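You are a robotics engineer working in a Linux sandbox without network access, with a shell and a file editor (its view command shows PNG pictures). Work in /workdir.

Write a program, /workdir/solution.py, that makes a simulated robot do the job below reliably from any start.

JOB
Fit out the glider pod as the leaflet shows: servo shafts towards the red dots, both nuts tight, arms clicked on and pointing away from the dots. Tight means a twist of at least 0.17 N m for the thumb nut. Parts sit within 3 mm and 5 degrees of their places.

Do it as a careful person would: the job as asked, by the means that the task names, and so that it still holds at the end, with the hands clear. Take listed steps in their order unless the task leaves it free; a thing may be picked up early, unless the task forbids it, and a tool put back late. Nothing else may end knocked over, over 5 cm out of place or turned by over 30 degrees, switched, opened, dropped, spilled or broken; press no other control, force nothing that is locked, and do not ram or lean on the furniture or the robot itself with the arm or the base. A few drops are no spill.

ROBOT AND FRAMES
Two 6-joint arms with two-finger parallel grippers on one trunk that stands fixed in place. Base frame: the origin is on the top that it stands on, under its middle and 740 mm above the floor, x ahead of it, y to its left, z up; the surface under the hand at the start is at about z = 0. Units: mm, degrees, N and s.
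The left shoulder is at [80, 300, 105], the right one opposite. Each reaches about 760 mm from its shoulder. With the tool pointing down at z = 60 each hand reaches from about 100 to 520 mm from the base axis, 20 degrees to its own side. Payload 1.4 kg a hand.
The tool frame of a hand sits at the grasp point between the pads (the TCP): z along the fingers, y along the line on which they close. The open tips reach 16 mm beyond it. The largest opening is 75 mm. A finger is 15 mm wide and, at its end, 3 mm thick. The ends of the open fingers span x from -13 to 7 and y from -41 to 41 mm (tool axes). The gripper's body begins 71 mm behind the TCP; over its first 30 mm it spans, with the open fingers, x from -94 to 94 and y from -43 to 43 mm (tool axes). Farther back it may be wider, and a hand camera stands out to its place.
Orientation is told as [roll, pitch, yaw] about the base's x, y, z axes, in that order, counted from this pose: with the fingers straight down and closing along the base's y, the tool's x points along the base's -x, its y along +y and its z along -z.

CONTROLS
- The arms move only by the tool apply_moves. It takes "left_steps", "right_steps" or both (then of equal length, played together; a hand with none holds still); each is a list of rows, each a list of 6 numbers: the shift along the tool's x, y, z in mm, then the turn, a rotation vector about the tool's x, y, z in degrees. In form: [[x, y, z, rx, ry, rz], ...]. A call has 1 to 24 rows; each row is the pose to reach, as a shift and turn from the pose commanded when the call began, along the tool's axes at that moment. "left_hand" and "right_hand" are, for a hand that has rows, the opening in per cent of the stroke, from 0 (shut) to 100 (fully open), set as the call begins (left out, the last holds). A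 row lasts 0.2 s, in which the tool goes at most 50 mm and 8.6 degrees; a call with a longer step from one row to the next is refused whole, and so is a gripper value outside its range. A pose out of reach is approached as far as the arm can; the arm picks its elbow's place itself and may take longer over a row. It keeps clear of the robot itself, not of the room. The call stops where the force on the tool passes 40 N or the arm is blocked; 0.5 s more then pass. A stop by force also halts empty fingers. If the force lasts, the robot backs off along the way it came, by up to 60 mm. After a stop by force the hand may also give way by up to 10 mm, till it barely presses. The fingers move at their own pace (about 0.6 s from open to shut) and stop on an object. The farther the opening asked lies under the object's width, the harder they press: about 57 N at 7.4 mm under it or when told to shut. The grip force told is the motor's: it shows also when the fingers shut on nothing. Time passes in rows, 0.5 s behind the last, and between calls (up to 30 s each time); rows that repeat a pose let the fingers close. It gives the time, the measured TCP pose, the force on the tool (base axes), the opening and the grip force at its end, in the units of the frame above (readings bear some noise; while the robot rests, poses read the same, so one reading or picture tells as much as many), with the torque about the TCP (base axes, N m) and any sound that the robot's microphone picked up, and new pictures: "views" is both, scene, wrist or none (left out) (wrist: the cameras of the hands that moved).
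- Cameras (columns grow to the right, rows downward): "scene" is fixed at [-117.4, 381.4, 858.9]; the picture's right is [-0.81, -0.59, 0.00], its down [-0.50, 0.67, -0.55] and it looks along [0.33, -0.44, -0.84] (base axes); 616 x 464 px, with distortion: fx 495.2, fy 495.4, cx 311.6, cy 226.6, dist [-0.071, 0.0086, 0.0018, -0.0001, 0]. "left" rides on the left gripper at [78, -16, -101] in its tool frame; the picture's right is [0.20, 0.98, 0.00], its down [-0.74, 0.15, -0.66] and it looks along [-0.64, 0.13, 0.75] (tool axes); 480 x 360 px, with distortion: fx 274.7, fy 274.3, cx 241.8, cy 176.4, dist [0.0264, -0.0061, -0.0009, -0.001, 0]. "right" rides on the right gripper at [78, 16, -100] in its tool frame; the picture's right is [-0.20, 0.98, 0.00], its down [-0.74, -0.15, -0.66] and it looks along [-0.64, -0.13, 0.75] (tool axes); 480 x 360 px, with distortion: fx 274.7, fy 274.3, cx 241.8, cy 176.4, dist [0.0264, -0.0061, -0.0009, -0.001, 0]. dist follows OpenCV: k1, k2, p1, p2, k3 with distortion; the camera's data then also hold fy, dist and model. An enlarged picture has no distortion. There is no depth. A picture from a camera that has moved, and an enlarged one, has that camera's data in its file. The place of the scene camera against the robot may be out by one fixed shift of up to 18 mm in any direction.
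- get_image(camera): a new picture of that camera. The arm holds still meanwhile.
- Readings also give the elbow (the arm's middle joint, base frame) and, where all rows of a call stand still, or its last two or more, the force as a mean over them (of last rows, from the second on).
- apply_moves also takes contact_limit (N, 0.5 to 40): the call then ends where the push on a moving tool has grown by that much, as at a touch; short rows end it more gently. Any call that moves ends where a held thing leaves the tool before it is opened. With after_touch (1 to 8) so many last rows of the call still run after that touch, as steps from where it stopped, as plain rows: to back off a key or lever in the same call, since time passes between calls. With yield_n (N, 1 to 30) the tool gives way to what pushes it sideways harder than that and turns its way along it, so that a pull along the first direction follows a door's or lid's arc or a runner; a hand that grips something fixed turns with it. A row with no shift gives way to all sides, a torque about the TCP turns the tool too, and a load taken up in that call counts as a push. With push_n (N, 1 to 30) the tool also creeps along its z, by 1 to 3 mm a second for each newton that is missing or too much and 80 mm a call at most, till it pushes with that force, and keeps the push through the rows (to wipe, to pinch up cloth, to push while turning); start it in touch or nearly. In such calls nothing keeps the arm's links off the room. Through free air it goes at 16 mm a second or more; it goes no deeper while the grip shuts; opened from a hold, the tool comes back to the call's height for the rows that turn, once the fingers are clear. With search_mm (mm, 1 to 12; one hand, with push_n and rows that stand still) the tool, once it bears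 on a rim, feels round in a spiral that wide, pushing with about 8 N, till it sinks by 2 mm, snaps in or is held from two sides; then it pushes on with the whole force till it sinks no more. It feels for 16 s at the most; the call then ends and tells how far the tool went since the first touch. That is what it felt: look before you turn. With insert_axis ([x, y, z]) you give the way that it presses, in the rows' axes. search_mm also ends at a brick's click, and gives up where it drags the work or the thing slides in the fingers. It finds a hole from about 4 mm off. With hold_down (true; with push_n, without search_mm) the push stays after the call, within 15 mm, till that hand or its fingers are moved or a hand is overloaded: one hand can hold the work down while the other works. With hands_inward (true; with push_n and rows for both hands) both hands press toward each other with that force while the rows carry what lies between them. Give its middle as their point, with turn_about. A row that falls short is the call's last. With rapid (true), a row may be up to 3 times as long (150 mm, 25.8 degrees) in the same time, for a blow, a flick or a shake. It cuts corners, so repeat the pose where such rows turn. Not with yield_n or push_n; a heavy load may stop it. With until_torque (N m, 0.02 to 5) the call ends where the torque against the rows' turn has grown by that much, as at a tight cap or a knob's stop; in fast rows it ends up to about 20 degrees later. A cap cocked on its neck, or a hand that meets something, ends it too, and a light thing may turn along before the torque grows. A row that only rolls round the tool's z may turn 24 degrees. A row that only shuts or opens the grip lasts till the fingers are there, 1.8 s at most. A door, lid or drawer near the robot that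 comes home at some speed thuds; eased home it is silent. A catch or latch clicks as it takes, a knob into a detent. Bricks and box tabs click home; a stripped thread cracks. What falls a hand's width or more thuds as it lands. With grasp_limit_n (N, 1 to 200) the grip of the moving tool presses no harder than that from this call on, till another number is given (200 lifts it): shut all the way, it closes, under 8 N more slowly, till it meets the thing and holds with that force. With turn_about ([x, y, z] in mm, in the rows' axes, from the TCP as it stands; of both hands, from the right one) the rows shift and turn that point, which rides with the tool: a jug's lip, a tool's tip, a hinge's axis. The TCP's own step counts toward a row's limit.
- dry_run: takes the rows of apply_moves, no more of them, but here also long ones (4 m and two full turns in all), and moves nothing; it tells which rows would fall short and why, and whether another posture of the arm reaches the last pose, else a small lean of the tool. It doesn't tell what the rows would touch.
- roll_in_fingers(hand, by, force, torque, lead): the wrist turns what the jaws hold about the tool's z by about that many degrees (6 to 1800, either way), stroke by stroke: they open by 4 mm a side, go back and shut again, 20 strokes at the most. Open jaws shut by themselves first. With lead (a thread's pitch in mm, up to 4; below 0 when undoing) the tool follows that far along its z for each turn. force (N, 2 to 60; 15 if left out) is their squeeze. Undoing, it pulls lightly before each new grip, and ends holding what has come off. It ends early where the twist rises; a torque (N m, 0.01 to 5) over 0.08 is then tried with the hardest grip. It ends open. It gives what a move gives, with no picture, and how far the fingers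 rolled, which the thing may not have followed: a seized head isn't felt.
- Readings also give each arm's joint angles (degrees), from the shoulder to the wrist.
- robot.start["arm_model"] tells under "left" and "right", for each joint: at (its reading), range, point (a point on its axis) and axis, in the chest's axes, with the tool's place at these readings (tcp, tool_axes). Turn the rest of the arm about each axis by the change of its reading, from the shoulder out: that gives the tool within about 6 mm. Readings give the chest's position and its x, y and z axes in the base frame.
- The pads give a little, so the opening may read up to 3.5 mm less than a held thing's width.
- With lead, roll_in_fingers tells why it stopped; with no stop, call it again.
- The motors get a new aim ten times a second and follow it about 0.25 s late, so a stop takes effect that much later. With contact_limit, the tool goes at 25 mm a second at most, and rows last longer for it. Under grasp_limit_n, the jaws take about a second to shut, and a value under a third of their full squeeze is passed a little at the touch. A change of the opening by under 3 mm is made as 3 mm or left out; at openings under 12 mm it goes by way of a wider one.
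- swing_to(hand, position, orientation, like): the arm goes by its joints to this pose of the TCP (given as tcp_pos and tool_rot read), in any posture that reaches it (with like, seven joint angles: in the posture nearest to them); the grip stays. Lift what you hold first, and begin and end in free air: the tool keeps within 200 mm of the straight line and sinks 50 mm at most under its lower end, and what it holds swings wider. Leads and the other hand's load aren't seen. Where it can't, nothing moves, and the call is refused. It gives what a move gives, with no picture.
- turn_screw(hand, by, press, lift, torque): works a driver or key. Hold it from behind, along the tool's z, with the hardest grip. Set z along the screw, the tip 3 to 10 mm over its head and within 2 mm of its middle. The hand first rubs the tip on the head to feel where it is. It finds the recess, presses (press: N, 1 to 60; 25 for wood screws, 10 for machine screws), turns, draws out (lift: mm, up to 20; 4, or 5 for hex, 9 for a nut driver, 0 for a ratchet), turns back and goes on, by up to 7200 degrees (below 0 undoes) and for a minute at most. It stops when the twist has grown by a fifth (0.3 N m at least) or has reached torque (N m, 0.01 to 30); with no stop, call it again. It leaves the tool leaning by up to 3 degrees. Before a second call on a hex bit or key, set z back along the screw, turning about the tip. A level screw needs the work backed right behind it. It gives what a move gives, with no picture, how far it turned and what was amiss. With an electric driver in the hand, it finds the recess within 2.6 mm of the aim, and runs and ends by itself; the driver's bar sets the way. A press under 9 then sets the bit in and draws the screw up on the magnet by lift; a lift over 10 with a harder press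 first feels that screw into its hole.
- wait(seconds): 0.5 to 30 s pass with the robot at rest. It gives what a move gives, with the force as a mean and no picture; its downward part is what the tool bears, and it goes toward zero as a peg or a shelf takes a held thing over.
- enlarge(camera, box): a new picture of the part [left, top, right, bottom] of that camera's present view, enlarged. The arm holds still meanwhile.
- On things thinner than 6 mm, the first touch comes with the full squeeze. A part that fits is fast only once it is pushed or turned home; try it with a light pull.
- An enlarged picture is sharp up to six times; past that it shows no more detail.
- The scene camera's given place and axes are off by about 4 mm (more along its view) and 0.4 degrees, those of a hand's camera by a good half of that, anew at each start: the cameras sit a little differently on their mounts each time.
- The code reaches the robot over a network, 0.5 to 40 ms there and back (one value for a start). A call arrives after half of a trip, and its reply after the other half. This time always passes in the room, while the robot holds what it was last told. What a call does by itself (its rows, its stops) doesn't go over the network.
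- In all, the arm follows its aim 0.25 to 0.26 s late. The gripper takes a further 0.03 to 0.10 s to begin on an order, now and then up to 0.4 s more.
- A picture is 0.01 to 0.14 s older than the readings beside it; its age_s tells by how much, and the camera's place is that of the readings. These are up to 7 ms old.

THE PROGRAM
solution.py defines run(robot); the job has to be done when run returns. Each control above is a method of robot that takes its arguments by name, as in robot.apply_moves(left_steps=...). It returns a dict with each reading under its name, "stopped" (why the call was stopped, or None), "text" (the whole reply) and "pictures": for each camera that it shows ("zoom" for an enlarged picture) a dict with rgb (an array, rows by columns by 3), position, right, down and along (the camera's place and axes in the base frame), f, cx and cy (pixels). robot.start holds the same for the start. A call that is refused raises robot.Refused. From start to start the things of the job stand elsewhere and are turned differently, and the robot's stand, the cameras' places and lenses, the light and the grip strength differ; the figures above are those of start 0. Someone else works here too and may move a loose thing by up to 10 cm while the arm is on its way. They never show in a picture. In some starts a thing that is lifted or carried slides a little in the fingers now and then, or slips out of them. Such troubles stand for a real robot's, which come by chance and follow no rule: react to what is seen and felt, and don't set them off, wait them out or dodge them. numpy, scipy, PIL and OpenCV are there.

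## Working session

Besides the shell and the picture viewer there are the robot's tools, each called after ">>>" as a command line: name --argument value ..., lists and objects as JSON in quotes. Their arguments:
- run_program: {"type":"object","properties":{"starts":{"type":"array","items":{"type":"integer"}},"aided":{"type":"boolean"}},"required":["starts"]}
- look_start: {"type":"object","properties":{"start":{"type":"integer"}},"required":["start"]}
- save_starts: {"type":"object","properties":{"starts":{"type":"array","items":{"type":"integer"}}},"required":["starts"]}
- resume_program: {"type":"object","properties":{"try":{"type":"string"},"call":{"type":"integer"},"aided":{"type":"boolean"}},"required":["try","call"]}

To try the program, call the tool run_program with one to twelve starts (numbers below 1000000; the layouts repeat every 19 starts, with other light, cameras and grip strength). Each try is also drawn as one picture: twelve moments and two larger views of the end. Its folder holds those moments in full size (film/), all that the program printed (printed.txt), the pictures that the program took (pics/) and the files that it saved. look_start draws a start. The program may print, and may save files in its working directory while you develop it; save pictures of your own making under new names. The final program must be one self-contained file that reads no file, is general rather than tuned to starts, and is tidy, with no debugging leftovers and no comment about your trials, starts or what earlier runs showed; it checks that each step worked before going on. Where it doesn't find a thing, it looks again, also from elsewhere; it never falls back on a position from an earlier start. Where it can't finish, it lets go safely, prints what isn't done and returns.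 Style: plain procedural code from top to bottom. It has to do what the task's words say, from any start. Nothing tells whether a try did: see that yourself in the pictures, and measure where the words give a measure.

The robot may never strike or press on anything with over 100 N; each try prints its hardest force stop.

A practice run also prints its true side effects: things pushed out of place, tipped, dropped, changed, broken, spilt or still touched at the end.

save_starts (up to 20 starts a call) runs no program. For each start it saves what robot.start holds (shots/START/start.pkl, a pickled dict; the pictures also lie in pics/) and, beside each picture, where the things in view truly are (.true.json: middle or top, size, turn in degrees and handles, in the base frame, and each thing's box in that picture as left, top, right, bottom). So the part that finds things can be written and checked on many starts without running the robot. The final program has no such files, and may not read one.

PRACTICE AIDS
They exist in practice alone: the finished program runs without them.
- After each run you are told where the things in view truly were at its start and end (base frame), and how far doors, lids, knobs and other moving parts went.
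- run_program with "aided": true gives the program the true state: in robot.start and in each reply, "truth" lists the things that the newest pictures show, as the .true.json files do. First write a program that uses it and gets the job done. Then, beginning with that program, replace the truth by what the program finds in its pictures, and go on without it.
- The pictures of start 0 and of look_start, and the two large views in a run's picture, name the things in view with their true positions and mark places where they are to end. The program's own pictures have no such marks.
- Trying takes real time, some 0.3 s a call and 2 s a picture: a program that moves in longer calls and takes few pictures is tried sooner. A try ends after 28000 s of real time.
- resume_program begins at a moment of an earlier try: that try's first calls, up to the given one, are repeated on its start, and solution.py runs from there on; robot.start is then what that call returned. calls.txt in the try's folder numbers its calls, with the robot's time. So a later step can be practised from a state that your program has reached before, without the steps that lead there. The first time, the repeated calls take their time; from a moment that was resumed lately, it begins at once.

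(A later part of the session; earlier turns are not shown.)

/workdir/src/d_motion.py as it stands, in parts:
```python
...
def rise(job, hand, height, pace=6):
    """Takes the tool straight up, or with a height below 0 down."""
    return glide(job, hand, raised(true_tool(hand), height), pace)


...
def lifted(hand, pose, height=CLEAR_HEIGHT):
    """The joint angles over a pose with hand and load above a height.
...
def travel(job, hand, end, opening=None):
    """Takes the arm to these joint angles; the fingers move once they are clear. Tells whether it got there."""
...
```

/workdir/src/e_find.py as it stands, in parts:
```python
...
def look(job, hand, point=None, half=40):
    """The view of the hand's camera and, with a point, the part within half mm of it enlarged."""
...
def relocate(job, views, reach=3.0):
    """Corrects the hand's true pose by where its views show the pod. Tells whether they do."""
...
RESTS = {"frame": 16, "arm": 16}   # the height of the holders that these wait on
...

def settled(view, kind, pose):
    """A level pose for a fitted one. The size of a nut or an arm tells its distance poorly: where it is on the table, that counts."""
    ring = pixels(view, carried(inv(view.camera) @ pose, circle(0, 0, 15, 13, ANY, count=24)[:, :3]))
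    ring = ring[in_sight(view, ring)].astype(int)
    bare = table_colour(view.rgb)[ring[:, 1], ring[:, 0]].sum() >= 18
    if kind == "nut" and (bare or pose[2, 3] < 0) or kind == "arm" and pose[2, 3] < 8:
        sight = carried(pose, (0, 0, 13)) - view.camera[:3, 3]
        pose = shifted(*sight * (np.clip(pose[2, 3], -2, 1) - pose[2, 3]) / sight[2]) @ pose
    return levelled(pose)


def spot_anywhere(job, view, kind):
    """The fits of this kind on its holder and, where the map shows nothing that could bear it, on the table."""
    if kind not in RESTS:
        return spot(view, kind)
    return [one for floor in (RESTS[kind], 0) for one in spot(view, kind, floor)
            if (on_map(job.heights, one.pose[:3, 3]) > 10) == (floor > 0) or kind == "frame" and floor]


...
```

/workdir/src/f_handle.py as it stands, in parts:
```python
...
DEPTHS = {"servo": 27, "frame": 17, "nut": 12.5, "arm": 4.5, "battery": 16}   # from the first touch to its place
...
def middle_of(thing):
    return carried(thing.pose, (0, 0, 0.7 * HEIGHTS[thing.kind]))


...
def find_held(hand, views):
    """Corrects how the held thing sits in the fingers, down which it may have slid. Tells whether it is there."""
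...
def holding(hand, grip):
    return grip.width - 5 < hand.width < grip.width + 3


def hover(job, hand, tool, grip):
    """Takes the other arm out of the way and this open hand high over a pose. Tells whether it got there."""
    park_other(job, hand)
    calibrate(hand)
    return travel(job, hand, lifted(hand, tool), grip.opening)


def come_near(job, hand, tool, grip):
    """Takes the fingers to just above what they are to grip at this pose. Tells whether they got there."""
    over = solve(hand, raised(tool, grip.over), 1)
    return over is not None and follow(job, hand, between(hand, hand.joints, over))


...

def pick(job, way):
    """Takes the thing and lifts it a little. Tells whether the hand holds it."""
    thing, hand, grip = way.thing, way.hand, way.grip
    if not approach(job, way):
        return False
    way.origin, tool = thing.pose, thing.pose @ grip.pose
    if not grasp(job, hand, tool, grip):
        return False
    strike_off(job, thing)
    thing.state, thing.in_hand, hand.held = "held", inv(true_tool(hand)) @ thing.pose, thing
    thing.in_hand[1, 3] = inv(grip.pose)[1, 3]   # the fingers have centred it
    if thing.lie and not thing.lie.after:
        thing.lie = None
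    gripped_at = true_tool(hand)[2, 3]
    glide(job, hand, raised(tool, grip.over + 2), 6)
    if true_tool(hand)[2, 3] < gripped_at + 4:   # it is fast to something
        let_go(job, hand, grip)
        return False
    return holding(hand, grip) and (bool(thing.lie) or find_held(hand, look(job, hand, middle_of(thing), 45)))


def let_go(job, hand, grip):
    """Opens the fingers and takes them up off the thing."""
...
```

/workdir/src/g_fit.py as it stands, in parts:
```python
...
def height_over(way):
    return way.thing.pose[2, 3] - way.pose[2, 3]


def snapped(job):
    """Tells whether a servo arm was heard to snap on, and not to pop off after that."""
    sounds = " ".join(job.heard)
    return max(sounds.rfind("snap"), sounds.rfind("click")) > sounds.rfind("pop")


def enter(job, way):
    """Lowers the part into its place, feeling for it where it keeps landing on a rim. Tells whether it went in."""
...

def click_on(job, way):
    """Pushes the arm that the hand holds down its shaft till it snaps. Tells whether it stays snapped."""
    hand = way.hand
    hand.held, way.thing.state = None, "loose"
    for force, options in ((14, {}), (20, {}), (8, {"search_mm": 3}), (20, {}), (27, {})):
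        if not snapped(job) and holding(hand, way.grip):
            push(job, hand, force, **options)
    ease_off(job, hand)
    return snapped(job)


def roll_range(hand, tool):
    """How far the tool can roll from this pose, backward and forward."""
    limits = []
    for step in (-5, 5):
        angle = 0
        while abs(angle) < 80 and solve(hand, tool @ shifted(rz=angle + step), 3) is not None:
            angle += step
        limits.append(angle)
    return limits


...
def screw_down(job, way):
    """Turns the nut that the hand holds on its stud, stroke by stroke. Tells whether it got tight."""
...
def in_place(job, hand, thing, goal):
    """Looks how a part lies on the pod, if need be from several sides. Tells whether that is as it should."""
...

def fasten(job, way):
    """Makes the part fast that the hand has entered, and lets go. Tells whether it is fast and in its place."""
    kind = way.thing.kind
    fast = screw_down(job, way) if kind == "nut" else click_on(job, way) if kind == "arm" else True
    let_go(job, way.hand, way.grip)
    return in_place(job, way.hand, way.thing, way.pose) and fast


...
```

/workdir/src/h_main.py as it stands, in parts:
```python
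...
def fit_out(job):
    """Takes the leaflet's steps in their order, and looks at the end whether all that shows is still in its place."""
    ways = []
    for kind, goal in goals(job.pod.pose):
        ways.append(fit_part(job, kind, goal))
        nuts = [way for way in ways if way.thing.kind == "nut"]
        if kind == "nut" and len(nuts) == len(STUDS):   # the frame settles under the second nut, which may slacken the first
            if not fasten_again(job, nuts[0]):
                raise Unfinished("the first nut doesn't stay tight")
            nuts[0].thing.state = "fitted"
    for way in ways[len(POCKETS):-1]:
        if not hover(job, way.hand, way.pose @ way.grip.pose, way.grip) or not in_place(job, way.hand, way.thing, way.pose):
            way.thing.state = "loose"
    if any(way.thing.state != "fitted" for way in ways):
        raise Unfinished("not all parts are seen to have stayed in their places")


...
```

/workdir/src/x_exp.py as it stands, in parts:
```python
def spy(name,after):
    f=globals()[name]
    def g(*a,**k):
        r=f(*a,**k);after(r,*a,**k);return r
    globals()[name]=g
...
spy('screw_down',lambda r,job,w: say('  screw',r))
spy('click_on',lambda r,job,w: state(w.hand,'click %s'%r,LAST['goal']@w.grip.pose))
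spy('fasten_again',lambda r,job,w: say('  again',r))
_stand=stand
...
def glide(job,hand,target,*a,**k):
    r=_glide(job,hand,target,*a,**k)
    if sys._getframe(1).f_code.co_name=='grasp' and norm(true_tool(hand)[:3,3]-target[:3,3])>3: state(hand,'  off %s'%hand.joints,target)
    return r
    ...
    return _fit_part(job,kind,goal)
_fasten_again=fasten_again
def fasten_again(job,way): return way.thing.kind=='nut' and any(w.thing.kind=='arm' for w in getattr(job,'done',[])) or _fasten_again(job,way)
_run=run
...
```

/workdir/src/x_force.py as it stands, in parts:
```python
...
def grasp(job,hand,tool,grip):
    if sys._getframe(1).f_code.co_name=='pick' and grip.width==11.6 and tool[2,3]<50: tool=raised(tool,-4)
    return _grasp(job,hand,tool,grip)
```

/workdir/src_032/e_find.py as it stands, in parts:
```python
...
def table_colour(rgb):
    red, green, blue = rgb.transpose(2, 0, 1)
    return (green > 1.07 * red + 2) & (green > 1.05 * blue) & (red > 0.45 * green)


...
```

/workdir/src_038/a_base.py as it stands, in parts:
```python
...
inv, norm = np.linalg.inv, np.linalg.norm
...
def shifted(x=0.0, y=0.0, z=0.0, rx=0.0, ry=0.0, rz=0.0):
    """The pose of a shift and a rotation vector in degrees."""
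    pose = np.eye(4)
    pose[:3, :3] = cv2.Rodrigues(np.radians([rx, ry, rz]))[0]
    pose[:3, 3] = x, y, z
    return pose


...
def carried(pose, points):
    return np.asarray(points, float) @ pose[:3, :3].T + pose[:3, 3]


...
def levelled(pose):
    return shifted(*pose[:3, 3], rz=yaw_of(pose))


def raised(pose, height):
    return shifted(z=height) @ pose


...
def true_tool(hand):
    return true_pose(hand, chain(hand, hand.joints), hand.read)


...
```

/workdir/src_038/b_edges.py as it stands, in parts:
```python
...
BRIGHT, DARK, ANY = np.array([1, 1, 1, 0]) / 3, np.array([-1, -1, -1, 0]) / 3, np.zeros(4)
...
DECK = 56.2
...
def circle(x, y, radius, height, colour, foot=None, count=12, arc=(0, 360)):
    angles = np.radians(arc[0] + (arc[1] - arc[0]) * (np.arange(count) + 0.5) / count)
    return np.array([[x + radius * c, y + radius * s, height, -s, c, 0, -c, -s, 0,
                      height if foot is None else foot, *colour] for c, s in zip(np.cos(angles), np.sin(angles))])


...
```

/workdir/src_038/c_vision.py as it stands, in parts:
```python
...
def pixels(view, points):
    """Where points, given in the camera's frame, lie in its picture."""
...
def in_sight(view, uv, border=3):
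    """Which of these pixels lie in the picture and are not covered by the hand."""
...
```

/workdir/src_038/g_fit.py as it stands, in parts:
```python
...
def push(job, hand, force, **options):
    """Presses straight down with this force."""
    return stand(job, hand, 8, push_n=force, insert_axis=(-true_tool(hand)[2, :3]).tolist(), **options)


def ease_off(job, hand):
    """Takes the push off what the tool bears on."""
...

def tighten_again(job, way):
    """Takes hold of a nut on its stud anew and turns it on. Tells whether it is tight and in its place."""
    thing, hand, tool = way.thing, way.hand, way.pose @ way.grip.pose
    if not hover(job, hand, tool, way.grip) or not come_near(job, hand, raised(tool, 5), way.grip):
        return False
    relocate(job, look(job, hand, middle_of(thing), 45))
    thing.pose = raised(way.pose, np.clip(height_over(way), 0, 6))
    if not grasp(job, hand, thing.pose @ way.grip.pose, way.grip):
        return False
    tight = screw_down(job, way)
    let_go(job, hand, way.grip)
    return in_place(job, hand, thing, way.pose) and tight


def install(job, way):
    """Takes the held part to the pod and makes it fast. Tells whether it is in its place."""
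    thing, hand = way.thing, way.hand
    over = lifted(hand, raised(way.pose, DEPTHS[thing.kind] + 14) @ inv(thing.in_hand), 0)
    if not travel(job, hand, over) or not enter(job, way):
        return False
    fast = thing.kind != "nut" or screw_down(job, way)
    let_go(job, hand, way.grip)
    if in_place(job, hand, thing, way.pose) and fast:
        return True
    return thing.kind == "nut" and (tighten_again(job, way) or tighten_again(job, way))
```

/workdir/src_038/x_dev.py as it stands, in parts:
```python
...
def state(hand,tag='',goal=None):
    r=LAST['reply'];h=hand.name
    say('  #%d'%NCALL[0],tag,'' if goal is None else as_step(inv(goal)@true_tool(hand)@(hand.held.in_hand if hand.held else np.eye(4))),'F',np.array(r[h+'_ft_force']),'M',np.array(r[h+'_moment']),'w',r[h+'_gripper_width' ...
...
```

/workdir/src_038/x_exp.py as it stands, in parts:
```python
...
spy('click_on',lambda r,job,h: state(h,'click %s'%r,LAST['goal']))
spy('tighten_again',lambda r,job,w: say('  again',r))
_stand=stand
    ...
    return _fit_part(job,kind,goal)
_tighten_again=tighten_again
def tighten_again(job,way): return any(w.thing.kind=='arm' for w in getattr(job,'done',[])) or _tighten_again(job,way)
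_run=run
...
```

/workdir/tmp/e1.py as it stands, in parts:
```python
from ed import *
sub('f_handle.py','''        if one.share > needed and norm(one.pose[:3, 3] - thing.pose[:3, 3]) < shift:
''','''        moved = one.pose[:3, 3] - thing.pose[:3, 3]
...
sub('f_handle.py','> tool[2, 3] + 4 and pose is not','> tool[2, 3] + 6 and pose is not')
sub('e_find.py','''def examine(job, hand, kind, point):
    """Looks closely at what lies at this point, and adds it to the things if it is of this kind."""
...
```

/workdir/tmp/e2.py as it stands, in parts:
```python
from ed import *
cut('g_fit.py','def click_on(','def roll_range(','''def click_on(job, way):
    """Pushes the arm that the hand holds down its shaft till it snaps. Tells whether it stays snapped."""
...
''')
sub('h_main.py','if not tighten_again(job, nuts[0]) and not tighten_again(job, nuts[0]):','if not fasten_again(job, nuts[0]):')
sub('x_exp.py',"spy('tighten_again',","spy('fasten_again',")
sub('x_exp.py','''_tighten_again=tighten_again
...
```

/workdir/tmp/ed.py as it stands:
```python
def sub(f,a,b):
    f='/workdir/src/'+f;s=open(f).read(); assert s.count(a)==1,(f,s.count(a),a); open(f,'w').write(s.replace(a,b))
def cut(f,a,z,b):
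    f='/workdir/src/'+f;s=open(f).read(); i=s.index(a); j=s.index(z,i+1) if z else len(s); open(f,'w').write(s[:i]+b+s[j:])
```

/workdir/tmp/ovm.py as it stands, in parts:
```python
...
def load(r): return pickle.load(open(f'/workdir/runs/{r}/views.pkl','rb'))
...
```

```bash
cd /workdir; grep -v "^    v" runs/045_start216/log.txt | head -75 | cut -c1-170
```

```text
WAY #703 arm right 11.60 0 True o30 [ 340.67 -237.21   16.12] 0.91 
  #708 near True [ 10.5  14.3 105.2  58.3  91.1  12.2] [-3.85  1.67 -1.48 -0.36 -0.77 -0.02] F [-0.1  0.8  2.3] M [-0.04  0.08 -0.02] w 30.40 0.00 t 985.10
  #712 near True [ 10.4  14.2 106.1  58.3  91.4  12.2] [ 0.75 -0.28  0.51  0.    0.04  0.14] F [1.4 0.  0.4] M [0.05 0.   0.  ] w 30.40 0.10 t 987.00
    shut dz -0.78 [-0.63  0.12  1.28] 11.80
  #721 pick False  F [-0.9 -0.7 -1.8] M [ 0.   -0.06  0.02] w 23.60 0.00 t 994.80
  around [('battery', 491, 4, 1), ('arm', 341, -238, 16), ('arm', 290, -238, 16)]
CK 737
WAY #741 arm right 11.60 12 True o30 [ 340.86 -237.88   15.9 ] 0.88 
  #746 near True [ 11.7   2.7 117.6  46.   93.5  13.2] [-1.9   0.2  -2.23 -0.01 -0.34  0.5 ] F [1.3 0.2 1.3] M [-0.03  0.06 -0.01] w 30.40 0.10 t 1017.90
    shut dz -0.09 [-0.93 -0.3   0.4 ] 11.80
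  #755 pick False  F [-3.1 -1.9 -3. ] M [ 0.01 -0.05 -0.04] w 23.60 0.00 t 1026.30
  around [('battery', 491, 4, 1), ('arm', 341, -236, 15), ('arm', 290, -237, 16)]
CK 771
WAY #775 arm right 11.60 0 True o30 [ 340.66 -236.48   15.09] 1.92 
  #780 near True [ 10.7  14.1 105.8  58.3  91.3  11.5] [-0.69  1.14  0.35 -0.1  -0.27 -0.18] F [-2.9 -0.3  0.5] M [0.01 0.08 0.01] w 30.40 0.10 t 1049.50
    shut dz 0.98 [-0.52 -0.    0.43] 11.80
  #789 pick False  F [ 0.4  0.5 -1. ] M [ 0.01  0.01 -0.01] w 23.60 0.10 t 1057.20
  around [('battery', 491, 4, 1), ('arm', 341, -238, 16), ('arm', 290, -237, 16)]
CK 805
WAY #809 arm right 11.60 24 True o30 [ 340.69 -237.86   16.15] 2.19 
  #814 near True [ 12.9  -8.4 130.1  32.5  95.8  12.7] [-3.38 -1.03 -1.64 -0.24 -0.64  0.15] F [3.  1.5 2.3] M [-0.02  0.09 -0.06] w 30.40 0.00 t 1080.80
    shut dz -0.05 [0.43 0.64 1.21] 11.80
  #823 pick False  F [ 0.8 -1.  -0.5] M [ 0.02 -0.04 -0.03] w 23.60 0.10 t 1089.30
  around [('battery', 491, 4, 1), ('arm', 342, -237, 16), ('arm', 289, -238, 16)]
CK 839
WAY #843 arm right 11.60 12 True o30 [ 342.45 -236.77   15.83] 2.10 
  #848 near True [ 12.2   2.3 117.5  46.2  93.2  11.5] [-2.17  2.04 -4.66 -0.07 -0.66  0.38] F [-1.7 -0.2  2.5] M [-0.02  0.07 -0.01] w 30.40 0.00 t 1112.00
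    shut dz -1.38 [ 0.8  -0.87  1.14] 11.80
  #857 pick False  F [-0.2  0.5 -1.4] M [ 0.03 -0.01  0.05] w 23.60 0.10 t 1119.60
  around [('battery', 491, 4, 1), ('arm', 342, -238, 15), ('arm', 289, -238, 16)]
CK 873
WAY #877 arm right 11.60 0 True o30 [ 341.55 -237.73   14.89] 3.71 
  #882 near True [ 10.5  14.1 105.7  58.3  91.1  10.5] [-1.19 -0.24 -0.32 -0.32 -0.49 -0.12] F [1.4 0.2 3.1] M [-0.01  0.06 -0.02] w 30.40 0.10 t 1142.80
    shut dz 0.46 [-0.49  0.63  0.54] 11.80
  #891 pick False  F [-0.6  0.9 -3.7] M [ 0.02 -0.05 -0.02] w 23.60 0.10 t 1150.70
  around [('battery', 491, 4, 1), ('arm', 341, -237, 15), ('arm', 289, -238, 16)]
CK 907
WAY #911 arm right 11.60 24 True o30 [ 340.98 -236.83   15.45] 2.83 
  #916 near True [ 12.9  -8.9 130.3  32.7  95.3  10.7] [-1.6  -1.92 -2.77  0.34 -0.55  0.26] F [3.4 1.5 2.1] M [-0.06  0.11 -0.08] w 30.40 0.10 t 1173.90
    shut dz 0.15 [-0.31  0.24 -0.04] 11.40
  #926 pick True  F [ 0.  -0.2 -0.8] M [-0.03  0.    0.01] w 11.40 58.00 t 1180.20
  low 48 48 32 30 28 31 31 31 31 31 31 31 31 31 31 31 62 70 75 86 86 88 88 88 89
  #953 lined True [-0.43 -0.36  0.66  0.03  0.2  -0.07] F [-0.6 -0.1 -0.2] M [ 0.   -0.03 -0.02] w 11.40 57.90 t 1197.50
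  #955 enter True [ 0.5  -0.05  0.23  0.2  -0.01  0.02] F [1.  0.8 1.9] M [-0.1   0.03 -0.04] w 11.40 57.80 t 1200.00
  #956 push 14  [ -5.24  -0.16  15.28  -0.07 155.4    1.95] F [-1.   0.5 11.3] M [-0.13  0.16 -0.02] w 11.40 57.90 t 1202.20
  #957 push 20  [ -5.13  -0.03  14.25  -0.16 154.55   3.02] F [-2.5 -1.8 18.6] M [-0.22  0.18 -0.03] w 11.40 57.70 t 1204.30
  #958 apply_moves   the right tool went since the first touch: [0.2, -0.1, 0.0]
  #958 push 8 {'search_mm': 3} [ -5.6   -0.21  14.94   1.75 153.12   3.18] F [-2.3 -1.3 11.4] M [-0.09  0.06  0.06] w 11.40 58.30 t 1221.00
  #959 push 20  [ -5.57  -0.26  13.95   0.19 152.64   4.15] F [-3.2 -1.8 19.3] M [-0.26  0.14 -0.04] w 11.40 58.00 t 1223.10
  #960 push 27  [ -6.17  -0.6    9.56  -0.05 152.     4.74] F [-4.9 -5.3 25.7] M [-0.24  0.15 -0.08] w 11.40 57.80 t 1225.20
  #969 click False [ 1.29 -0.29  4.37 -1.93 -2.25  0.64] F [-2.4 -3.8  2.6] M [ 0.02 -0.06  0.  ] w 11.40 57.80 t 1234.70
  in_place False [ 0.02 -0.1   1.72  0.01  0.    0.73]
  #985 near True [ 57.2  14.8  90.5  59.4 111.3  56.6] [ 0.12 -1.36 -0.34  0.06 -0.06 -0.08] F [1.1 2.8 1. ] M [-0.08 -0.03  0.  ] w 30.40 0.10 t 1249.00
  #989   off [ 56.9  14.9  92.3  57.2 110.9  57.1] [-1.86  0.72 -3.38 -0.38 -0.3   0.53] F [-0.5 -0.4  0. ] M [-0.04 -0.02  0.03] w 30.40 0.10 t 1251.00
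    shut dz -0.46 [-0.14  0.14  1.68] 11.00
  #992 push 14  [ -5.35   0.38  18.59  -0.34 155.3    1.22] F [-2.2 -0.3 10.5] M [-0.13  0.1  -0.03] w 11.00 57.90 t 1255.10
  #993 apply_moves   heard: snap
  #993 push 20  [ -5.98  -0.13  16.52  -0.61 154.35   2.44] F [-3.4 -1.9 18.1] M [-0.23  0.19 -0.03] w 11.00 57.70 t 1257.20
  #1000 click True [ 0.37 -0.02  2.03 -0.78 -0.77 -0.41] F [-3.7 -4.4  2.7] M [0.05 0.01 0.  ] w 11.00 57.80 t 1264.20
  in_place False [ 0.02 -0.02  0.13  0.    0.03 -1.17]
  #1015 near True [ 57.3  15.2  89.7  59.8 111.3  57.2] [-0.57  1.2  -1.52 -0.01 -0.03  0.23] F [3.9 3.7 2.8] M [-0.04  0.1   0.02] w 30.00 0.00 t 1277.60
    shut dz 1.59 [-0.19 -0.27 -0.66] 11.00
  #1022 click True [-0.24 -0.27 -0.79 -0.31  0.08  0.01] F [0.5 0.3 0.3] M [ 0.01 -0.02 -0.01] w 11.00 58.00 t 1282.50
  in_place False [-0.01 -0.02  0.1   0.   -0.03 -0.76]
  again False
  around [('battery', 491, 4, 1), ('arm', 289, 6, 71), ('arm', 289, -238, 16)]
CK 1050
WAY #1050 arm left 11.60 0 True o30 [288.94   6.48  70.8 ] 0.08 
  #1057 near True [44.7 32.4 68.3 82.6 87.7 53.7] [ 1.72 -0.85  1.97 -0.73  0.16  0.26] F [ 1.4 -2.5  0.8] M [-0.02  0.05 -0.03] w 30.00 0.00 t 1320.90
    shut dz 1.58 [-0.51 -0.08 -1.25] 11.00
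  #1066 pick False  F [-3.2  3.2 -3.3] M [ 0.03 -0.05  0.  ] w 23.20 0.10 t 1328.30
  around [('battery', 491, 4, 1), ('arm', 290, 9, 71), ('arm', 289, -238, 16)]
CK 1083
WAY #1083 arm left 11.60 12 True o30 [290.24   8.61  70.64] 9.45 
  #1088 near True [48.9 24.2 79.5 72.5 97.9 57.2] [ 0.93  0.31  3.32 -0.23 -0.14  0.42] F [ 5.3 -5.2  2.5] M [0.01 0.01 0.02] w 30.40 0.10 t 1351.30
```

```bash
cd /workdir && for r in 025 038 040 042; do grep -h -A1 "heard: snap" runs/${r}_*/log.txt | grep push | awk '{print $3}' | sort | uniq -c | tr '\n' ' '; echo; done; grep -h -B1 -A1 "heard: snap" runs/04[02]_*/log.txt runs/038_*/log.txt | grep -A2 "push 20" | grep "push 26" | cut -c1-150; grep -n "def take_readings" -A14 src/a_base.py
```

```text
     30 20 
     33 20 
      1 14      25 20 
      3 20 
96:def take_readings(hand, reply):
97-    hand.read = shifted(*reply[hand.name + "_tcp_pos"])
98-    hand.read[:3, :3] = Rotation.from_euler("xyz", reply[hand.name + "_tool_rot"], degrees=True).as_matrix()
99-    hand.read = hand.read @ DOWN
100-    hand.joints = np.array(reply[hand.name + "_joint angles"])[hand.real]
101-    hand.width = reply[hand.name + "_gripper_width"]
102-    if hand.held:
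103-        hand.held.pose = true_tool(hand) @ hand.held.in_hand
104-
105-
106-def stated_camera(picture):
107-    pose = shifted(*picture["position"])
108-    pose[:3, :3] = Rotation.from_matrix(np.c_[picture["right"], picture["down"], picture["along"]]).as_matrix()
109-    return pose
110-
```

```bash
cd /workdir/tmp && cat > e3.py <<'EOF'
from ed import *
cut('g_fit.py','def click_on(','def roll_range(','''def click_on(job, way):
    """Pushes the arm down its shaft till it snaps. Tells whether it is fast; if not, the hand has lifted it off again."""
    hand = way.hand
    for force, options in ((14, {}), (20, {}), (8, {"search_mm": 3}), (23, {})):
        if not snapped(job) and holding(hand, way.grip):
            push(job, hand, force, **options)
    ease_off(job, hand)
    if snapped(job):
        return True
    pushed_to = height_over(way)
    rise(job, hand, 16, 4)
    if height_over(way) > pushed_to + 4:
        return False
    rise(job, hand, -12, 4)   # it holds against a light pull
    return True


''')
cut('g_fit.py','def fasten(',None,'''def tighten_again(job, way):
    """Takes hold of a nut on its stud anew and turns it on, twice if need be. Tells whether it is tight and in its place."""
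    thing, hand, tool = way.thing, way.hand, way.pose @ way.grip.pose
    for _ in range(2):
        if hover(job, hand, tool, way.grip) and come_near(job, hand, raised(tool, 5), way.grip):
            relocate(job, look(job, hand, middle_of(thing), 45))
            thing.pose = raised(way.pose, np.clip(height_over(way), 0, 6))
            if grasp(job, hand, thing.pose @ way.grip.pose, way.grip):
                tight = screw_down(job, way)
                let_go(job, hand, way.grip)
                if in_place(job, hand, thing, way.pose) and tight:
                    return True
    return False


def install(job, way):
    """Takes the held part to the pod and makes it fast. Tells whether it is in its place."""
    thing, hand = way.thing, way.hand
    over = lifted(hand, raised(way.pose, DEPTHS[thing.kind] + 14) @ inv(thing.in_hand), 0)
    if not travel(job, hand, over) or not enter(job, way) or thing.kind == "arm" and not click_on(job, way):
        return False
    tight = thing.kind != "nut" or screw_down(job, way)
    let_go(job, hand, way.grip)
    return in_place(job, hand, thing, way.pose) and tight or thing.kind == "nut" and tighten_again(job, way)
''')
sub('h_main.py','if not fasten_again(job, nuts[0]):','if not tighten_again(job, nuts[0]):')
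sub('x_exp.py',"spy('fasten_again',","spy('tighten_again',")
sub('x_exp.py','''_fasten_again=fasten_again
def fasten_again(job,way): return way.thing.kind=='nut' and any(w.thing.kind=='arm' for w in getattr(job,'done',[])) or _fasten_again(job,way)''','''_tighten_again=tighten_again
def tighten_again(job,way): return any(w.thing.kind=='arm' for w in getattr(job,'done',[])) or _tighten_again(job,way)''')
cut('e_find.py','def settled(','def spot_anywhere(','''def settled(view, kind, pose):
    """A level pose for a fitted one. The size of a nut or an arm tells its distance poorly: what it rests on tells it better."""
    ring = pixels(view, carried(inv(view.camera) @ pose, circle(0, 0, 15, 13, ANY, count=24)[:, :3]))
    ring = ring[in_sight(view, ring)].astype(int)
    bare, height = table_colour(view.rgb)[ring[:, 1], ring[:, 0]].sum() >= 18, pose[2, 3]
    if kind == "arm" or kind == "nut" and (bare or height < 0):
        rest = min((0, RESTS[kind], DECK + 15), key=lambda level: abs(level - height)) if kind == "arm" else 0
        sight = carried(pose, (0, 0, 13)) - view.camera[:3, 3]
        pose = shifted(*sight * (np.clip(height, rest - 2, rest + 1) - height) / sight[2]) @ pose
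    return levelled(pose)


''')
EOF
python e3.py && cd .. && grep -h "^WAY" runs/038_*/log.txt runs/040_*/log.txt | grep " arm " | grep -v "TURN\|MOVE" | sed 's/.*\[//; s/\].*//' | awk '{print int($3+100.5)-100}' | sort -n | uniq -c | tr '\n' ';'; python - <<'EOF'
import glob,re,pickle,sys
sys.path.insert(0,'/workdir/tmp')
from lib0 import *
zs=[]
for d in sorted(glob.glob('/workdir/runs/040_*')+glob.glob('/workdir/runs/038_*')):
    V,F,job=pickle.load(open(d+'/views.pkl','rb'))
    for w in getattr(job,'done',[]):
        if w.thing.kind=='arm': zs.append(w.origin[2,3])
print(np.sort(np.round(zs,1)))
EOF
```

```text
      2 14;      5 15;     20 16;     19 17;     12 18;      3 19;      1 20;[12.  13.  13.2 13.3 13.6 13.8 13.9 13.9 14.2 14.3 14.5 14.6 14.6 14.7 14.7 14.8 14.8 14.8 14.9 14.9 14.9 15.  15.  15.1 15.2 15.2 15.3 15.3 15.3 15.4 15.5 15.5 15.5 15.6 15.6 15.8 15.8 15.8 15.8
 15.9 15.9 16.  16.  16.  16.1 16.3 16.4 16.4 16.5 16.5 16.6 16.9 16.9 16.9 17.  17.1 17.5 17.6 19.2]
```

```bash
cd /workdir && python - <<'EOF'
import glob,re,pickle,sys
sys.path.insert(0,'/workdir/tmp')
from lib0 import *
rows=[]
for d in sorted(glob.glob('/workdir/runs/040_*')+glob.glob('/workdir/runs/038_*')):
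    V,F,job=pickle.load(open(d+'/views.pkl','rb'))
    L=open(d+'/log.txt').read().split('WAY')
    ways=[w for w in getattr(job,'done',[]) if w.thing.kind=='arm']
    segs=[s for s in L if ' arm ' in s.split('\n')[0] and 'heard: snap' in s and 'in_place True' in s]
    if len(segs)!=len(ways): continue
    for w,s in zip(ways,segs):
        m=re.findall(r'push 14 +\[ *(\S+) +(\S+) +(\S+)',s)
        if m: rows.append((w.origin[2,3],float(m[-1][2]),w.grip.lean,w.hand.side))
R=np.array(rows);R=R[np.argsort(R[:,0])];print(R.round(1).tolist());print(np.corrcoef(R[:,0],R[:,1])[0,1],np.polyfit(R[:,0],R[:,1],1),R[:,1].std())
EOF
grep -h "push 14" runs/040_start216/log.txt runs/040_start239/log.txt | cut -c1-100 | head
```

```text
[[12.0, -1.0, 0.0, -1.0], [13.0, -0.1, 0.0, -1.0], [13.2, -0.7, 0.0, -1.0], [13.3, -1.1, 0.0, -1.0], [13.6, -0.3, 0.0, -1.0], [13.8, -1.0, 0.0, -1.0], [13.9, -0.2, 0.0, -1.0], [13.9, -1.0, 0.0, -1.0], [14.2, -0.1, 0.0, -1.0], [14.3, -0.5, 24.0, 1.0], [14.5, -1.4, 0.0, -1.0], [14.6, -1.5, 12.0, -1.0], [14.6, -0.8, 0.0, -1.0], [14.7, -1.0, 0.0, -1.0], [14.7, -0.2, 0.0, -1.0], [14.8, -1.3, 12.0, -1.0], [14.8, -0.8, 12.0, -1.0], [14.8, -0.0, 0.0, -1.0], [14.9, -0.1, 24.0, 1.0], [14.9, -1.6, 12.0, -1.0], [14.9, -0.1, 24.0, 1.0], [15.0, -1.7, 12.0, -1.0], [15.0, -1.8, 12.0, -1.0], [15.1, -2.0, 0.0, -1.0], [15.2, -0.7, 12.0, -1.0], [15.2, 0.0, 0.0, -1.0], [15.3, -0.8, 12.0, -1.0], [15.3, -1.3, 0.0, -1.0], [15.3, -0.4, 0.0, -1.0], [15.4, -0.4, 0.0, -1.0], [15.5, -0.9, 12.0, 1.0], [15.5, -0.4, 12.0, -1.0], [15.5, -0.0, 0.0, -1.0], [15.6, -0.4, 0.0, -1.0], [15.6, 0.0, 0.0, -1.0], [15.8, -0.4, 0.0, -1.0], [15.8, -1.6, 0.0, -1.0], [15.8, -0.1, 0.0, -1.0], [15.8, -0.3, 0.0, -1.0], [15.9, -0.3, 0.0, -1.0], [15.9, -0.9, 0.0, -1.0], [16.0, -0.8, 0.0, -1.0], [16.0, -1.8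, 12.0, -1.0], [16.0, -0.6, 0.0, -1.0], [16.1, -0.4, 0.0, -1.0], [16.3, -0.5, 0.0, -1.0], [16.4, -0.8, 0.0, -1.0], [16.4, -0.3, 0.0, -1.0], [16.5, -0.4, 0.0, -1.0], [16.5, -0.3, 0.0, -1.0], [16.6, 0.4, 0.0, -1.0], [16.9, -0.0, 0.0, -1.0], [16.9, -0.5, -12.0, -1.0], [16.9, -0.2, 0.0, -1.0], [17.0, -0.3, 0.0, -1.0], [17.1, -2.2, 12.0, -1.0], [17.5, -0.4, 0.0, -1.0], [17.6, 0.0, 0.0, -1.0], [19.2, -3.3, -24.0, -1.0]]
-0.07752510972077203 [-0.04 -0.05] 0.6723038549846164
  #683 push 14  [-0.39  0.28 -0.36  1.08 -0.84  0.81] F [ 1.7  0.  12.1] M [-0.13 -0.01 -0.02] w 11.
  #747 push 14  [-0.86  0.95 -1.36  1.89 -0.65 -0.57] F [-1.7 -2.4 10. ] M [-0.11  0.05 -0.01] w 11.
  #648 push 14  [ 0.09  1.27 -0.85  1.64 -1.42  0.4 ] F [ 2.9  2.1 10.5] M [-0.03 -0.03 -0.01] w 11.
  #699 push 14  [ 0.19  0.42  0.56 -1.25 -0.94 -0.04] F [-2.  -0.9 13.5] M [0.06 0.1  0.02] w 11.20 
```

```bash
cd /workdir/tmp && cat > e4.py <<'EOF'
from ed import *
sub('e_find.py','''    if kind == "arm" or kind == "nut" and (bare or height < 0):
        rest = min((0, RESTS[kind], DECK + 15), key=lambda level: abs(level - height)) if kind == "arm" else 0
        sight =''','''    if kind == "arm" and not 8 < height < DECK or kind == "nut" and (bare or height < 0):
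        rest = DECK + 15.5 if kind == "arm" and height > 8 else 0
        sight =''')
EOF
python e4.py && cd .. && cat > src/x_force.py <<'EOF'

_grasp=grasp
FORCED=[0]
def grasp(job,hand,tool,grip):
    if sys._getframe(1).f_code.co_name=='pick' and grip.width==11.6 and 25<tool[2,3]<50: tool=raised(tool,-3.3)
    return _grasp(job,hand,tool,grip)
EOF
echo "RESUME=('040_start216',698)" > src/x_res.py && ./build.sh src/x_dev.py src/x_exp.py src/x_res.py src/x_force.py
```

```text
2003 solution.py
```

>>> resume_program --try "040_start216" --call 698

```text
start 216: the program ran to its end; ended at 1619 s after 649 calls; force stops 0; side effects: none; picture: runs/046_start216/film.png
truly, at the start (base frame, mm): standard servo middle [303.0, 262.0, 23.0], turned -162.0 degrees; standard servo middle [482.0, 133.0, 23.0], turned -111.0 degrees; clamp frame middle [414.0, -85.0, 18.0], turned -90.0 degrees; receiver battery middle [496.0, -5.0, 15.0], turned -110.0 degrees; servo arm middle [282.0, -243.0, 21.0], turned -90.0 degrees; servo arm middle [334.0, -243.0, 21.0], turned -90.0 degrees; servo arm middle [386.0, -243.0, 21.0], turned -90.0 degrees; thumb nut middle [496.0, -155.0, 7.0], turned -139.0 degrees; thumb nut middle [357.0, -166.0, 7.0], turned -6.0 degrees; top spar middle [394.0, 343.0, 15.0], turned 0.0 degrees; top spar middle [394.0, 374.0, 15.0], turned 0.0 degrees; trailing edge strip middle [394.0, 405.0, 18.0], turned 0.0 degrees; leading edge strip middle [394.0, 436.0, 20.0], turned 0.0 degrees; slotted spar middle [394.0, 467.0, 19.0], turned 0.0 degrees; slotted spar middle [394.0, 498.0, 19.0], turned 0.0 degrees; wing joiner rod middle [467.0, 625.0, 24.0], turned -90.0 degrees
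truly, at the end (base frame, mm): standard servo middle [285.0, 45.0, 53.0], turned -90.0 degrees; standard servo middle [285.0, -45.0, 53.0], turned -90.0 degrees; standard servo middle [285.0, 0.0, 53.0], turned -90.0 degrees; clamp frame middle [285.0, 1.0, 60.0], turned -90.0 degrees; receiver battery middle [285.0, 152.0, 57.0], turned -90.0 degrees; servo arm middle [285.0, 44.0, 76.0], turned -88.0 degrees; servo arm middle [285.0, 1.0, 76.0], turned -92.0 degrees; servo arm middle [284.0, -45.0, 76.0], turned -89.0 degrees; thumb nut middle [285.0, 90.0, 69.0], turned -78.0 degrees; thumb nut middle [285.0, -90.0, 69.0], turned 0.0 degrees; top spar middle [394.0, 374.0, 15.0], turned 0.0 degrees; trailing edge strip middle [394.0, 405.0, 18.0], turned 0.0 degrees; top spar middle [394.0, 343.0, 15.0], turned 0.0 degrees; leading edge strip middle [394.0, 436.0, 20.0], turned 0.0 degrees; slotted spar middle [394.0, 467.0, 19.0], turned 0.0 degrees; slotted spar middle [394.0, 498.0, 19.0], turned 0.0 degrees
The pod is fitted out.
```

```bash
cd /workdir; grep -v "^    v" runs/046_start216/log.txt | grep -v "near\|low\|CK" | head -70 | cut -c1-140
```

```text
WAY #703 arm right 11.60 0 True o30 [ 340.67 -237.21   16.12] 0.91 
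    shut dz -1.11 [-0.77  0.05  1.9 ] 11.80
  #721 pick False  F [-1.  -0.1 -0.3] M [-0.02 -0.02  0.01] w 23.60 0.00 t 995.10
  around [('battery', 491, 4, 1), ('arm', 341, -237, 16), ('arm', 290, -238, 16)]
WAY #741 arm right 11.60 12 True o30 [ 340.62 -236.72   15.92] 0.98 
    shut dz 0.16 [-1.06 -0.3   1.19] 11.80
  #755 pick False  F [-0.6  0.3 -0.5] M [0.   0.01 0.05] w 23.60 0.10 t 1025.70
  around [('battery', 491, 4, 1), ('arm', 341, -237, 15), ('arm', 290, -237, 16)]
WAY #775 arm right 11.60 0 True o30 [ 340.87 -237.1    15.26] 1.00 
    shut dz 1.04 [-0.26  0.02  0.26] 11.80
  #789 pick False  F [ 0.1 -0.1 -1.1] M [ 0.03 -0.03  0.  ] w 23.60 0.20 t 1057.00
  around [('battery', 491, 4, 1), ('arm', 341, -238, 15), ('arm', 290, -238, 16)]
WAY #809 arm right 11.60 24 True o30 [ 340.58 -237.6    15.4 ] 0.89 
    shut dz -0.40 [0.71 0.56 0.13] 11.40
  #824 pick True  F [ 0.1  1.3 -0.4] M [ 0.   -0.03 -0.03] w 11.40 57.30 t 1086.60
  #839 lined True [-0.36 -0.07  4.58 -0.17 -0.34  0.2 ] F [-0.7 -1.5 -0.7] M [0.03 0.01 0.  ] w 11.40 58.20 t 1098.40
  #841 push 8  [ 1.52  1.99  2.21  0.65 -1.47  0.26] F [1.4 2.9 9.1] M [-0.14  0.09  0.05] w 11.40 57.90 t 1102.30
  #857 lined True [ 0.37 -0.17  2.39 -0.01 -0.18 -0.12] F [-0.9  0.5  1.1] M [-0.01  0.01  0.  ] w 11.40 58.50 t 1111.70
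  #861 enter True [ 1.51 -0.33  0.37  0.16 -0.38 -0.03] F [0.6 1.1 1.4] M [-0.02  0.04 -0.04] w 11.40 57.50 t 1115.90
  #862 push 14  [ 1.69 -0.28 -1.17  1.03 -1.1   0.22] F [-0.2  2.1 12.2] M [-0.15  0.18 -0.01] w 11.40 57.80 t 1118.00
  #863 push 20  [ 1.94 -0.04 -1.67  1.69 -2.12  0.51] F [-3.9 -1.9 17.9] M [-0.22  0.19 -0.05] w 11.40 58.10 t 1120.10
  #864 apply_moves   the right tool went since the first touch: [0.2, -0.1, 0.1]
  #864 push 8 {'search_mm': 3} [ 2.21 -0.28 -1.12  2.2  -1.96 -0.03] F [-4.7 -1.5 11.2] M [-0.11 -0.01 -0.06] w 11.40 58.40 t 1136.80
  #865 push 23  [ 2.27 -0.13 -2.52  2.97 -3.06  0.93] F [-6.3 -3.  22.3] M [-0.23  0.13 -0.08] w 11.40 57.90 t 1139.00
  #873 click False [  -0.09   -5.47   15.81   -0.15 -156.36    0.16] F [-1.2 -2.  -0.7] M [ 0.04 -0.04  0.01] w 11.40 58.60 t 1147.90
  #888 put True at [152.   8.   0.]  F [-0.4  0.2 -0.9] M [ 0.01 -0.05 -0.03] w 23.20 0.00 t 1161.30
    lie search 2 arm (0, -16, 0) sh 0.99 at [152.   6.   2.]
    lie examine 2 arm (0, -16, 0) sh 0.99 at [152.   6.   2.]
  around [('battery', 491, 4, 1), ('arm', 290, -238, 16), ('arm~', 152, 6, 2)]
WAY #925 arm right 11.60 0 True o30 [151.9    5.68   1.57] 72.00 TURN
    tumbled v31 True [ 0.87 -0.49 -0.06]
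    tumbled v32 True [0. 0. 0.]
    shut dz -0.15 [0.63 0.27 0.9 ] 11.00
  #941 pick True  F [-0.3  0.2 -0.5] M [ 0.04 -0.03  0.04] w 11.00 58.10 t 1207.40
  #955 lined True [ 0.08 -0.49 -1.61 -0.12  0.25 -0.56] F [ 0.9  1.2 -0.1] M [0.01 0.01 0.02] w 11.00 58.30 t 1217.00
  #959 enter True [ 0.29  0.55  1.85  0.15 -0.07 -0.55] F [-0.7 -0.3 -0.8] M [ 0.   -0.04  0.04] w 11.00 58.40 t 1221.20
  #960 push 14  [-0.18  1.51 -0.26  1.87 -0.86 -0.67] F [ 3.1  1.2 13.2] M [-0.18  0.03 -0.02] w 11.00 57.90 t 1223.30
  #961 apply_moves   heard: snap
  #961 push 20  [ 0.11  1.38 -2.11  2.82 -1.22 -0.72] F [ 1.7  1.6 17.9] M [-0.26  0.01 -0.05] w 11.00 58.00 t 1225.40
  #968 click True [  0.18   1.22  20.11  -1.1  179.73  -2.38] F [-3.9 -5.4  0.8] M [ 0.08 -0.1   0.02] w 11.00 58.10 t 1232.60
  in_place True [ 0.03  0.04  0.34 -0.    0.02 -1.34]
WAY #979 arm right 11.60 0 True o30 [ 289.61 -237.56   16.06] 1.05 
    shut dz -0.99 [-0.4   0.45  1.  ] 11.80
  #993 pick False  F [-0.8  0.7 -1.6] M [ 0.02 -0.01  0.01] w 23.60 0.00 t 1252.30
  around [('battery', 491, 4, 1), ('arm', 290, -239, 16)]
WAY #1013 arm right 11.60 0 True o30 [ 289.89 -239.36   16.35] 0.47 
    shut dz 0.11 [0.48 0.45 0.19] 11.40
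  #1028 pick True  F [ 0.4  0.4 -1.3] M [-0.01 -0.03  0.01] w 11.40 57.40 t 1281.70
  #1051 lined True [-0.24 -0.21 -1.32 -0.32  0.2   0.02] F [ 0.5  0.  -0.7] M [0.01 0.   0.05] w 11.40 57.90 t 1300.60
  #1053 enter True [ 0.53  0.02  0.85 -0.04 -0.2   0.04] F [2.4 2.  2.1] M [-0.07 -0.04  0.03] w 11.40 58.20 t 1302.90
  #1054 push 14  [ 0.45  0.6  -0.77  1.59 -1.12  0.02] F [-0.2 -0.5 10.5] M [-0.13  0.03 -0.05] w 11.40 58.30 t 1305.00
  #1055 push 20  [ 0.03  0.49 -1.83  2.76 -1.45 -0.12] F [ 1.6  0.9 17.9] M [-0.2   0.04 -0.05] w 11.40 58.50 t 1307.10
  #1056 apply_moves   the right tool went since the first touch: [0.1, 0.2, 0.1]
  #1056 push 8 {'search_mm': 3} [ 1.24  0.21 -0.97  2.28 -0.77 -0.77] F [ 4.2  4.  12.6] M [-0.19  0.05  0.05] w 11.40 58.20 t 1323.90
  #1057 push 23  [ 0.21  0.5  -2.35  3.47 -1.35  0.39] F [ 0.7 -2.6 19.4] M [-0.26  0.   -0.02] w 11.40 58.20 t 1326.00
  #1068 click True [  -1.18    0.12   19.14   -0.69 -180.      0.43] F [4.1 4.3 5.3] M [-0.07  0.06  0.02] w 11.40 58.30 t 1337.90
  in_place False [-0.05  0.07  1.31 -0.01 -0.02 -6.21]
  around [('battery', 489, 3, 3), ('arm', 288, 52, 72)]
WAY #1096 arm left 11.60 0 True o30 [288.24  51.57  72.01] -5.37 
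    shut dz 1.08 [-0.09  0.15  1.01] 11.00
  #1113 pick True  F [-0.5 -0.3 -1. ] M [-0.02  0.    0.  ] w 11.00 58.10 t 1381.10
  #1135 lined True [-0.23 -0.45  0.61 -0.24 -0.1   0.04] F [ 0.4 -0.4  0.2] M [-0.02 -0.03 -0.06] w 11.00 58.50 t 1391.80
  #1156 lined True [-0.31 -0.26 -0.98 -0.04 -0.07 -0.19] F [ 0.8 -1.1  0.7] M [-0.01  0.01 -0.02] w 11.00 58.00 t 1404.70
  #1160 enter True [-0.84  0.29  2.07 -0.04  0.13 -0.2 ] F [ 0.5 -1.2  1.6] M [ 0.03 -0.01  0.02] w 11.00 57.90 t 1408.60
  #1161 push 14  [-1.68 -0.85  0.78 -1.42 -0.88 -0.25] F [ 3.8 -1.8 11.5] M [ 0.06 -0.11  0.03] w 11.00 58.20 t 1410.80
  #1162 push 20  [-1.7  -1.17 -0.28 -2.88 -1.89 -0.24] F [ 1.4  0.9 17.6] M [ 0.08 -0.11 -0.02] w 11.00 58.00 t 1412.90
  #1163 apply_moves   the left tool went since the first touch: [0.3, -0.1, 0.2]
  #1163 push 8 {'search_mm': 3} [-1.59 -0.9   0.36 -3.42 -0.78 -0.82] F [-0.6  2.5 10.3] M [-0.08 -0.12  0.04] w 11.00 58.10 t 1429.60
  #1164 push 23  [-1.43 -1.23 -0.4  -4.44 -1.91 -0.24] F [ 1.9 -0.6 22.1] M [ 0.13 -0.15  0.03] w 11.00 58.10 t 1431.70
  #1172 click False [ -1.31   2.58  11.7   -0.11 179.92   1.1 ] F [-1.5  1.6 -1. ] M [-0.04  0.04  0.04] w 11.00 57.60 t 1440.40
```

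```bash
cd /workdir/tmp && cat > e5.py <<'EOF'
from ed import *
sub('g_fit.py','''    if snapped(job):
        return True
    pushed_to = height_over(way)
    rise(job, hand, 16, 4)
    if height_over(way) > pushed_to + 4:
        return False
    rise(job, hand, -12, 4)   # it holds against a light pull
    return True
''','''    return snapped(job) or lift_off(job, hand, way.grip) and False
''')
cut('g_fit.py','def click_on(','def roll_range(','''def click_on(job, way):
    """Pushes the arm down its shaft till it snaps. Tells whether it did; if not, it is lifted off again."""
    hand = way.hand
    for force, options in ((14, {}), (20, {}), (8, {"search_mm": 3}), (23, {})):
        if not snapped(job) and holding(hand, way.grip):
            push(job, hand, force, **options)
    ease_off(job, hand)
    if snapped(job):
        return True
    lift_off(job, hand, true_tool(hand), way.grip)
    return False


''')
sub('f_handle.py','''    gripped_at = true_tool(hand)[2, 3]
    glide(job, hand, raised(tool, grip.over + 2), 6)
    if true_tool(hand)[2, 3] < gripped_at + 4:   # it is fast to something
        let_go(job, hand, grip)
        return False
    return holding(hand, grip) and (bool(thing.lie) or find_held(hand, look(job, hand, middle_of(thing), 45)))
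''','''    return lift_off(job, hand, tool, grip) and (bool(thing.lie) or find_held(hand, look(job, hand, middle_of(thing), 45)))
''')
sub('f_handle.py','''def pick(job, way):''','''def lift_off(job, hand, tool, grip):
    """Lifts the held thing over this pose, or lets go where it is fast to something. Tells whether it came along."""
    gripped_at = true_tool(hand)[2, 3]
    glide(job, hand, raised(tool, grip.over + 2), 6)
    if true_tool(hand)[2, 3] < gripped_at + 4:
        let_go(job, hand, grip)
        return False
    return holding(hand, grip)


def pick(job, way):''')
sub('x_exp.py',"state(w.hand,'click %s'%r,LAST['goal']@w.grip.pose)","state(w.hand,'click %s'%r,LAST['goal'])")
EOF
python e5.py && cd .. && ./dev.sh && rm -rf src_047 && cp -r src src_047
```

```text
1998 solution.py
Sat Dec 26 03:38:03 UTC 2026
```

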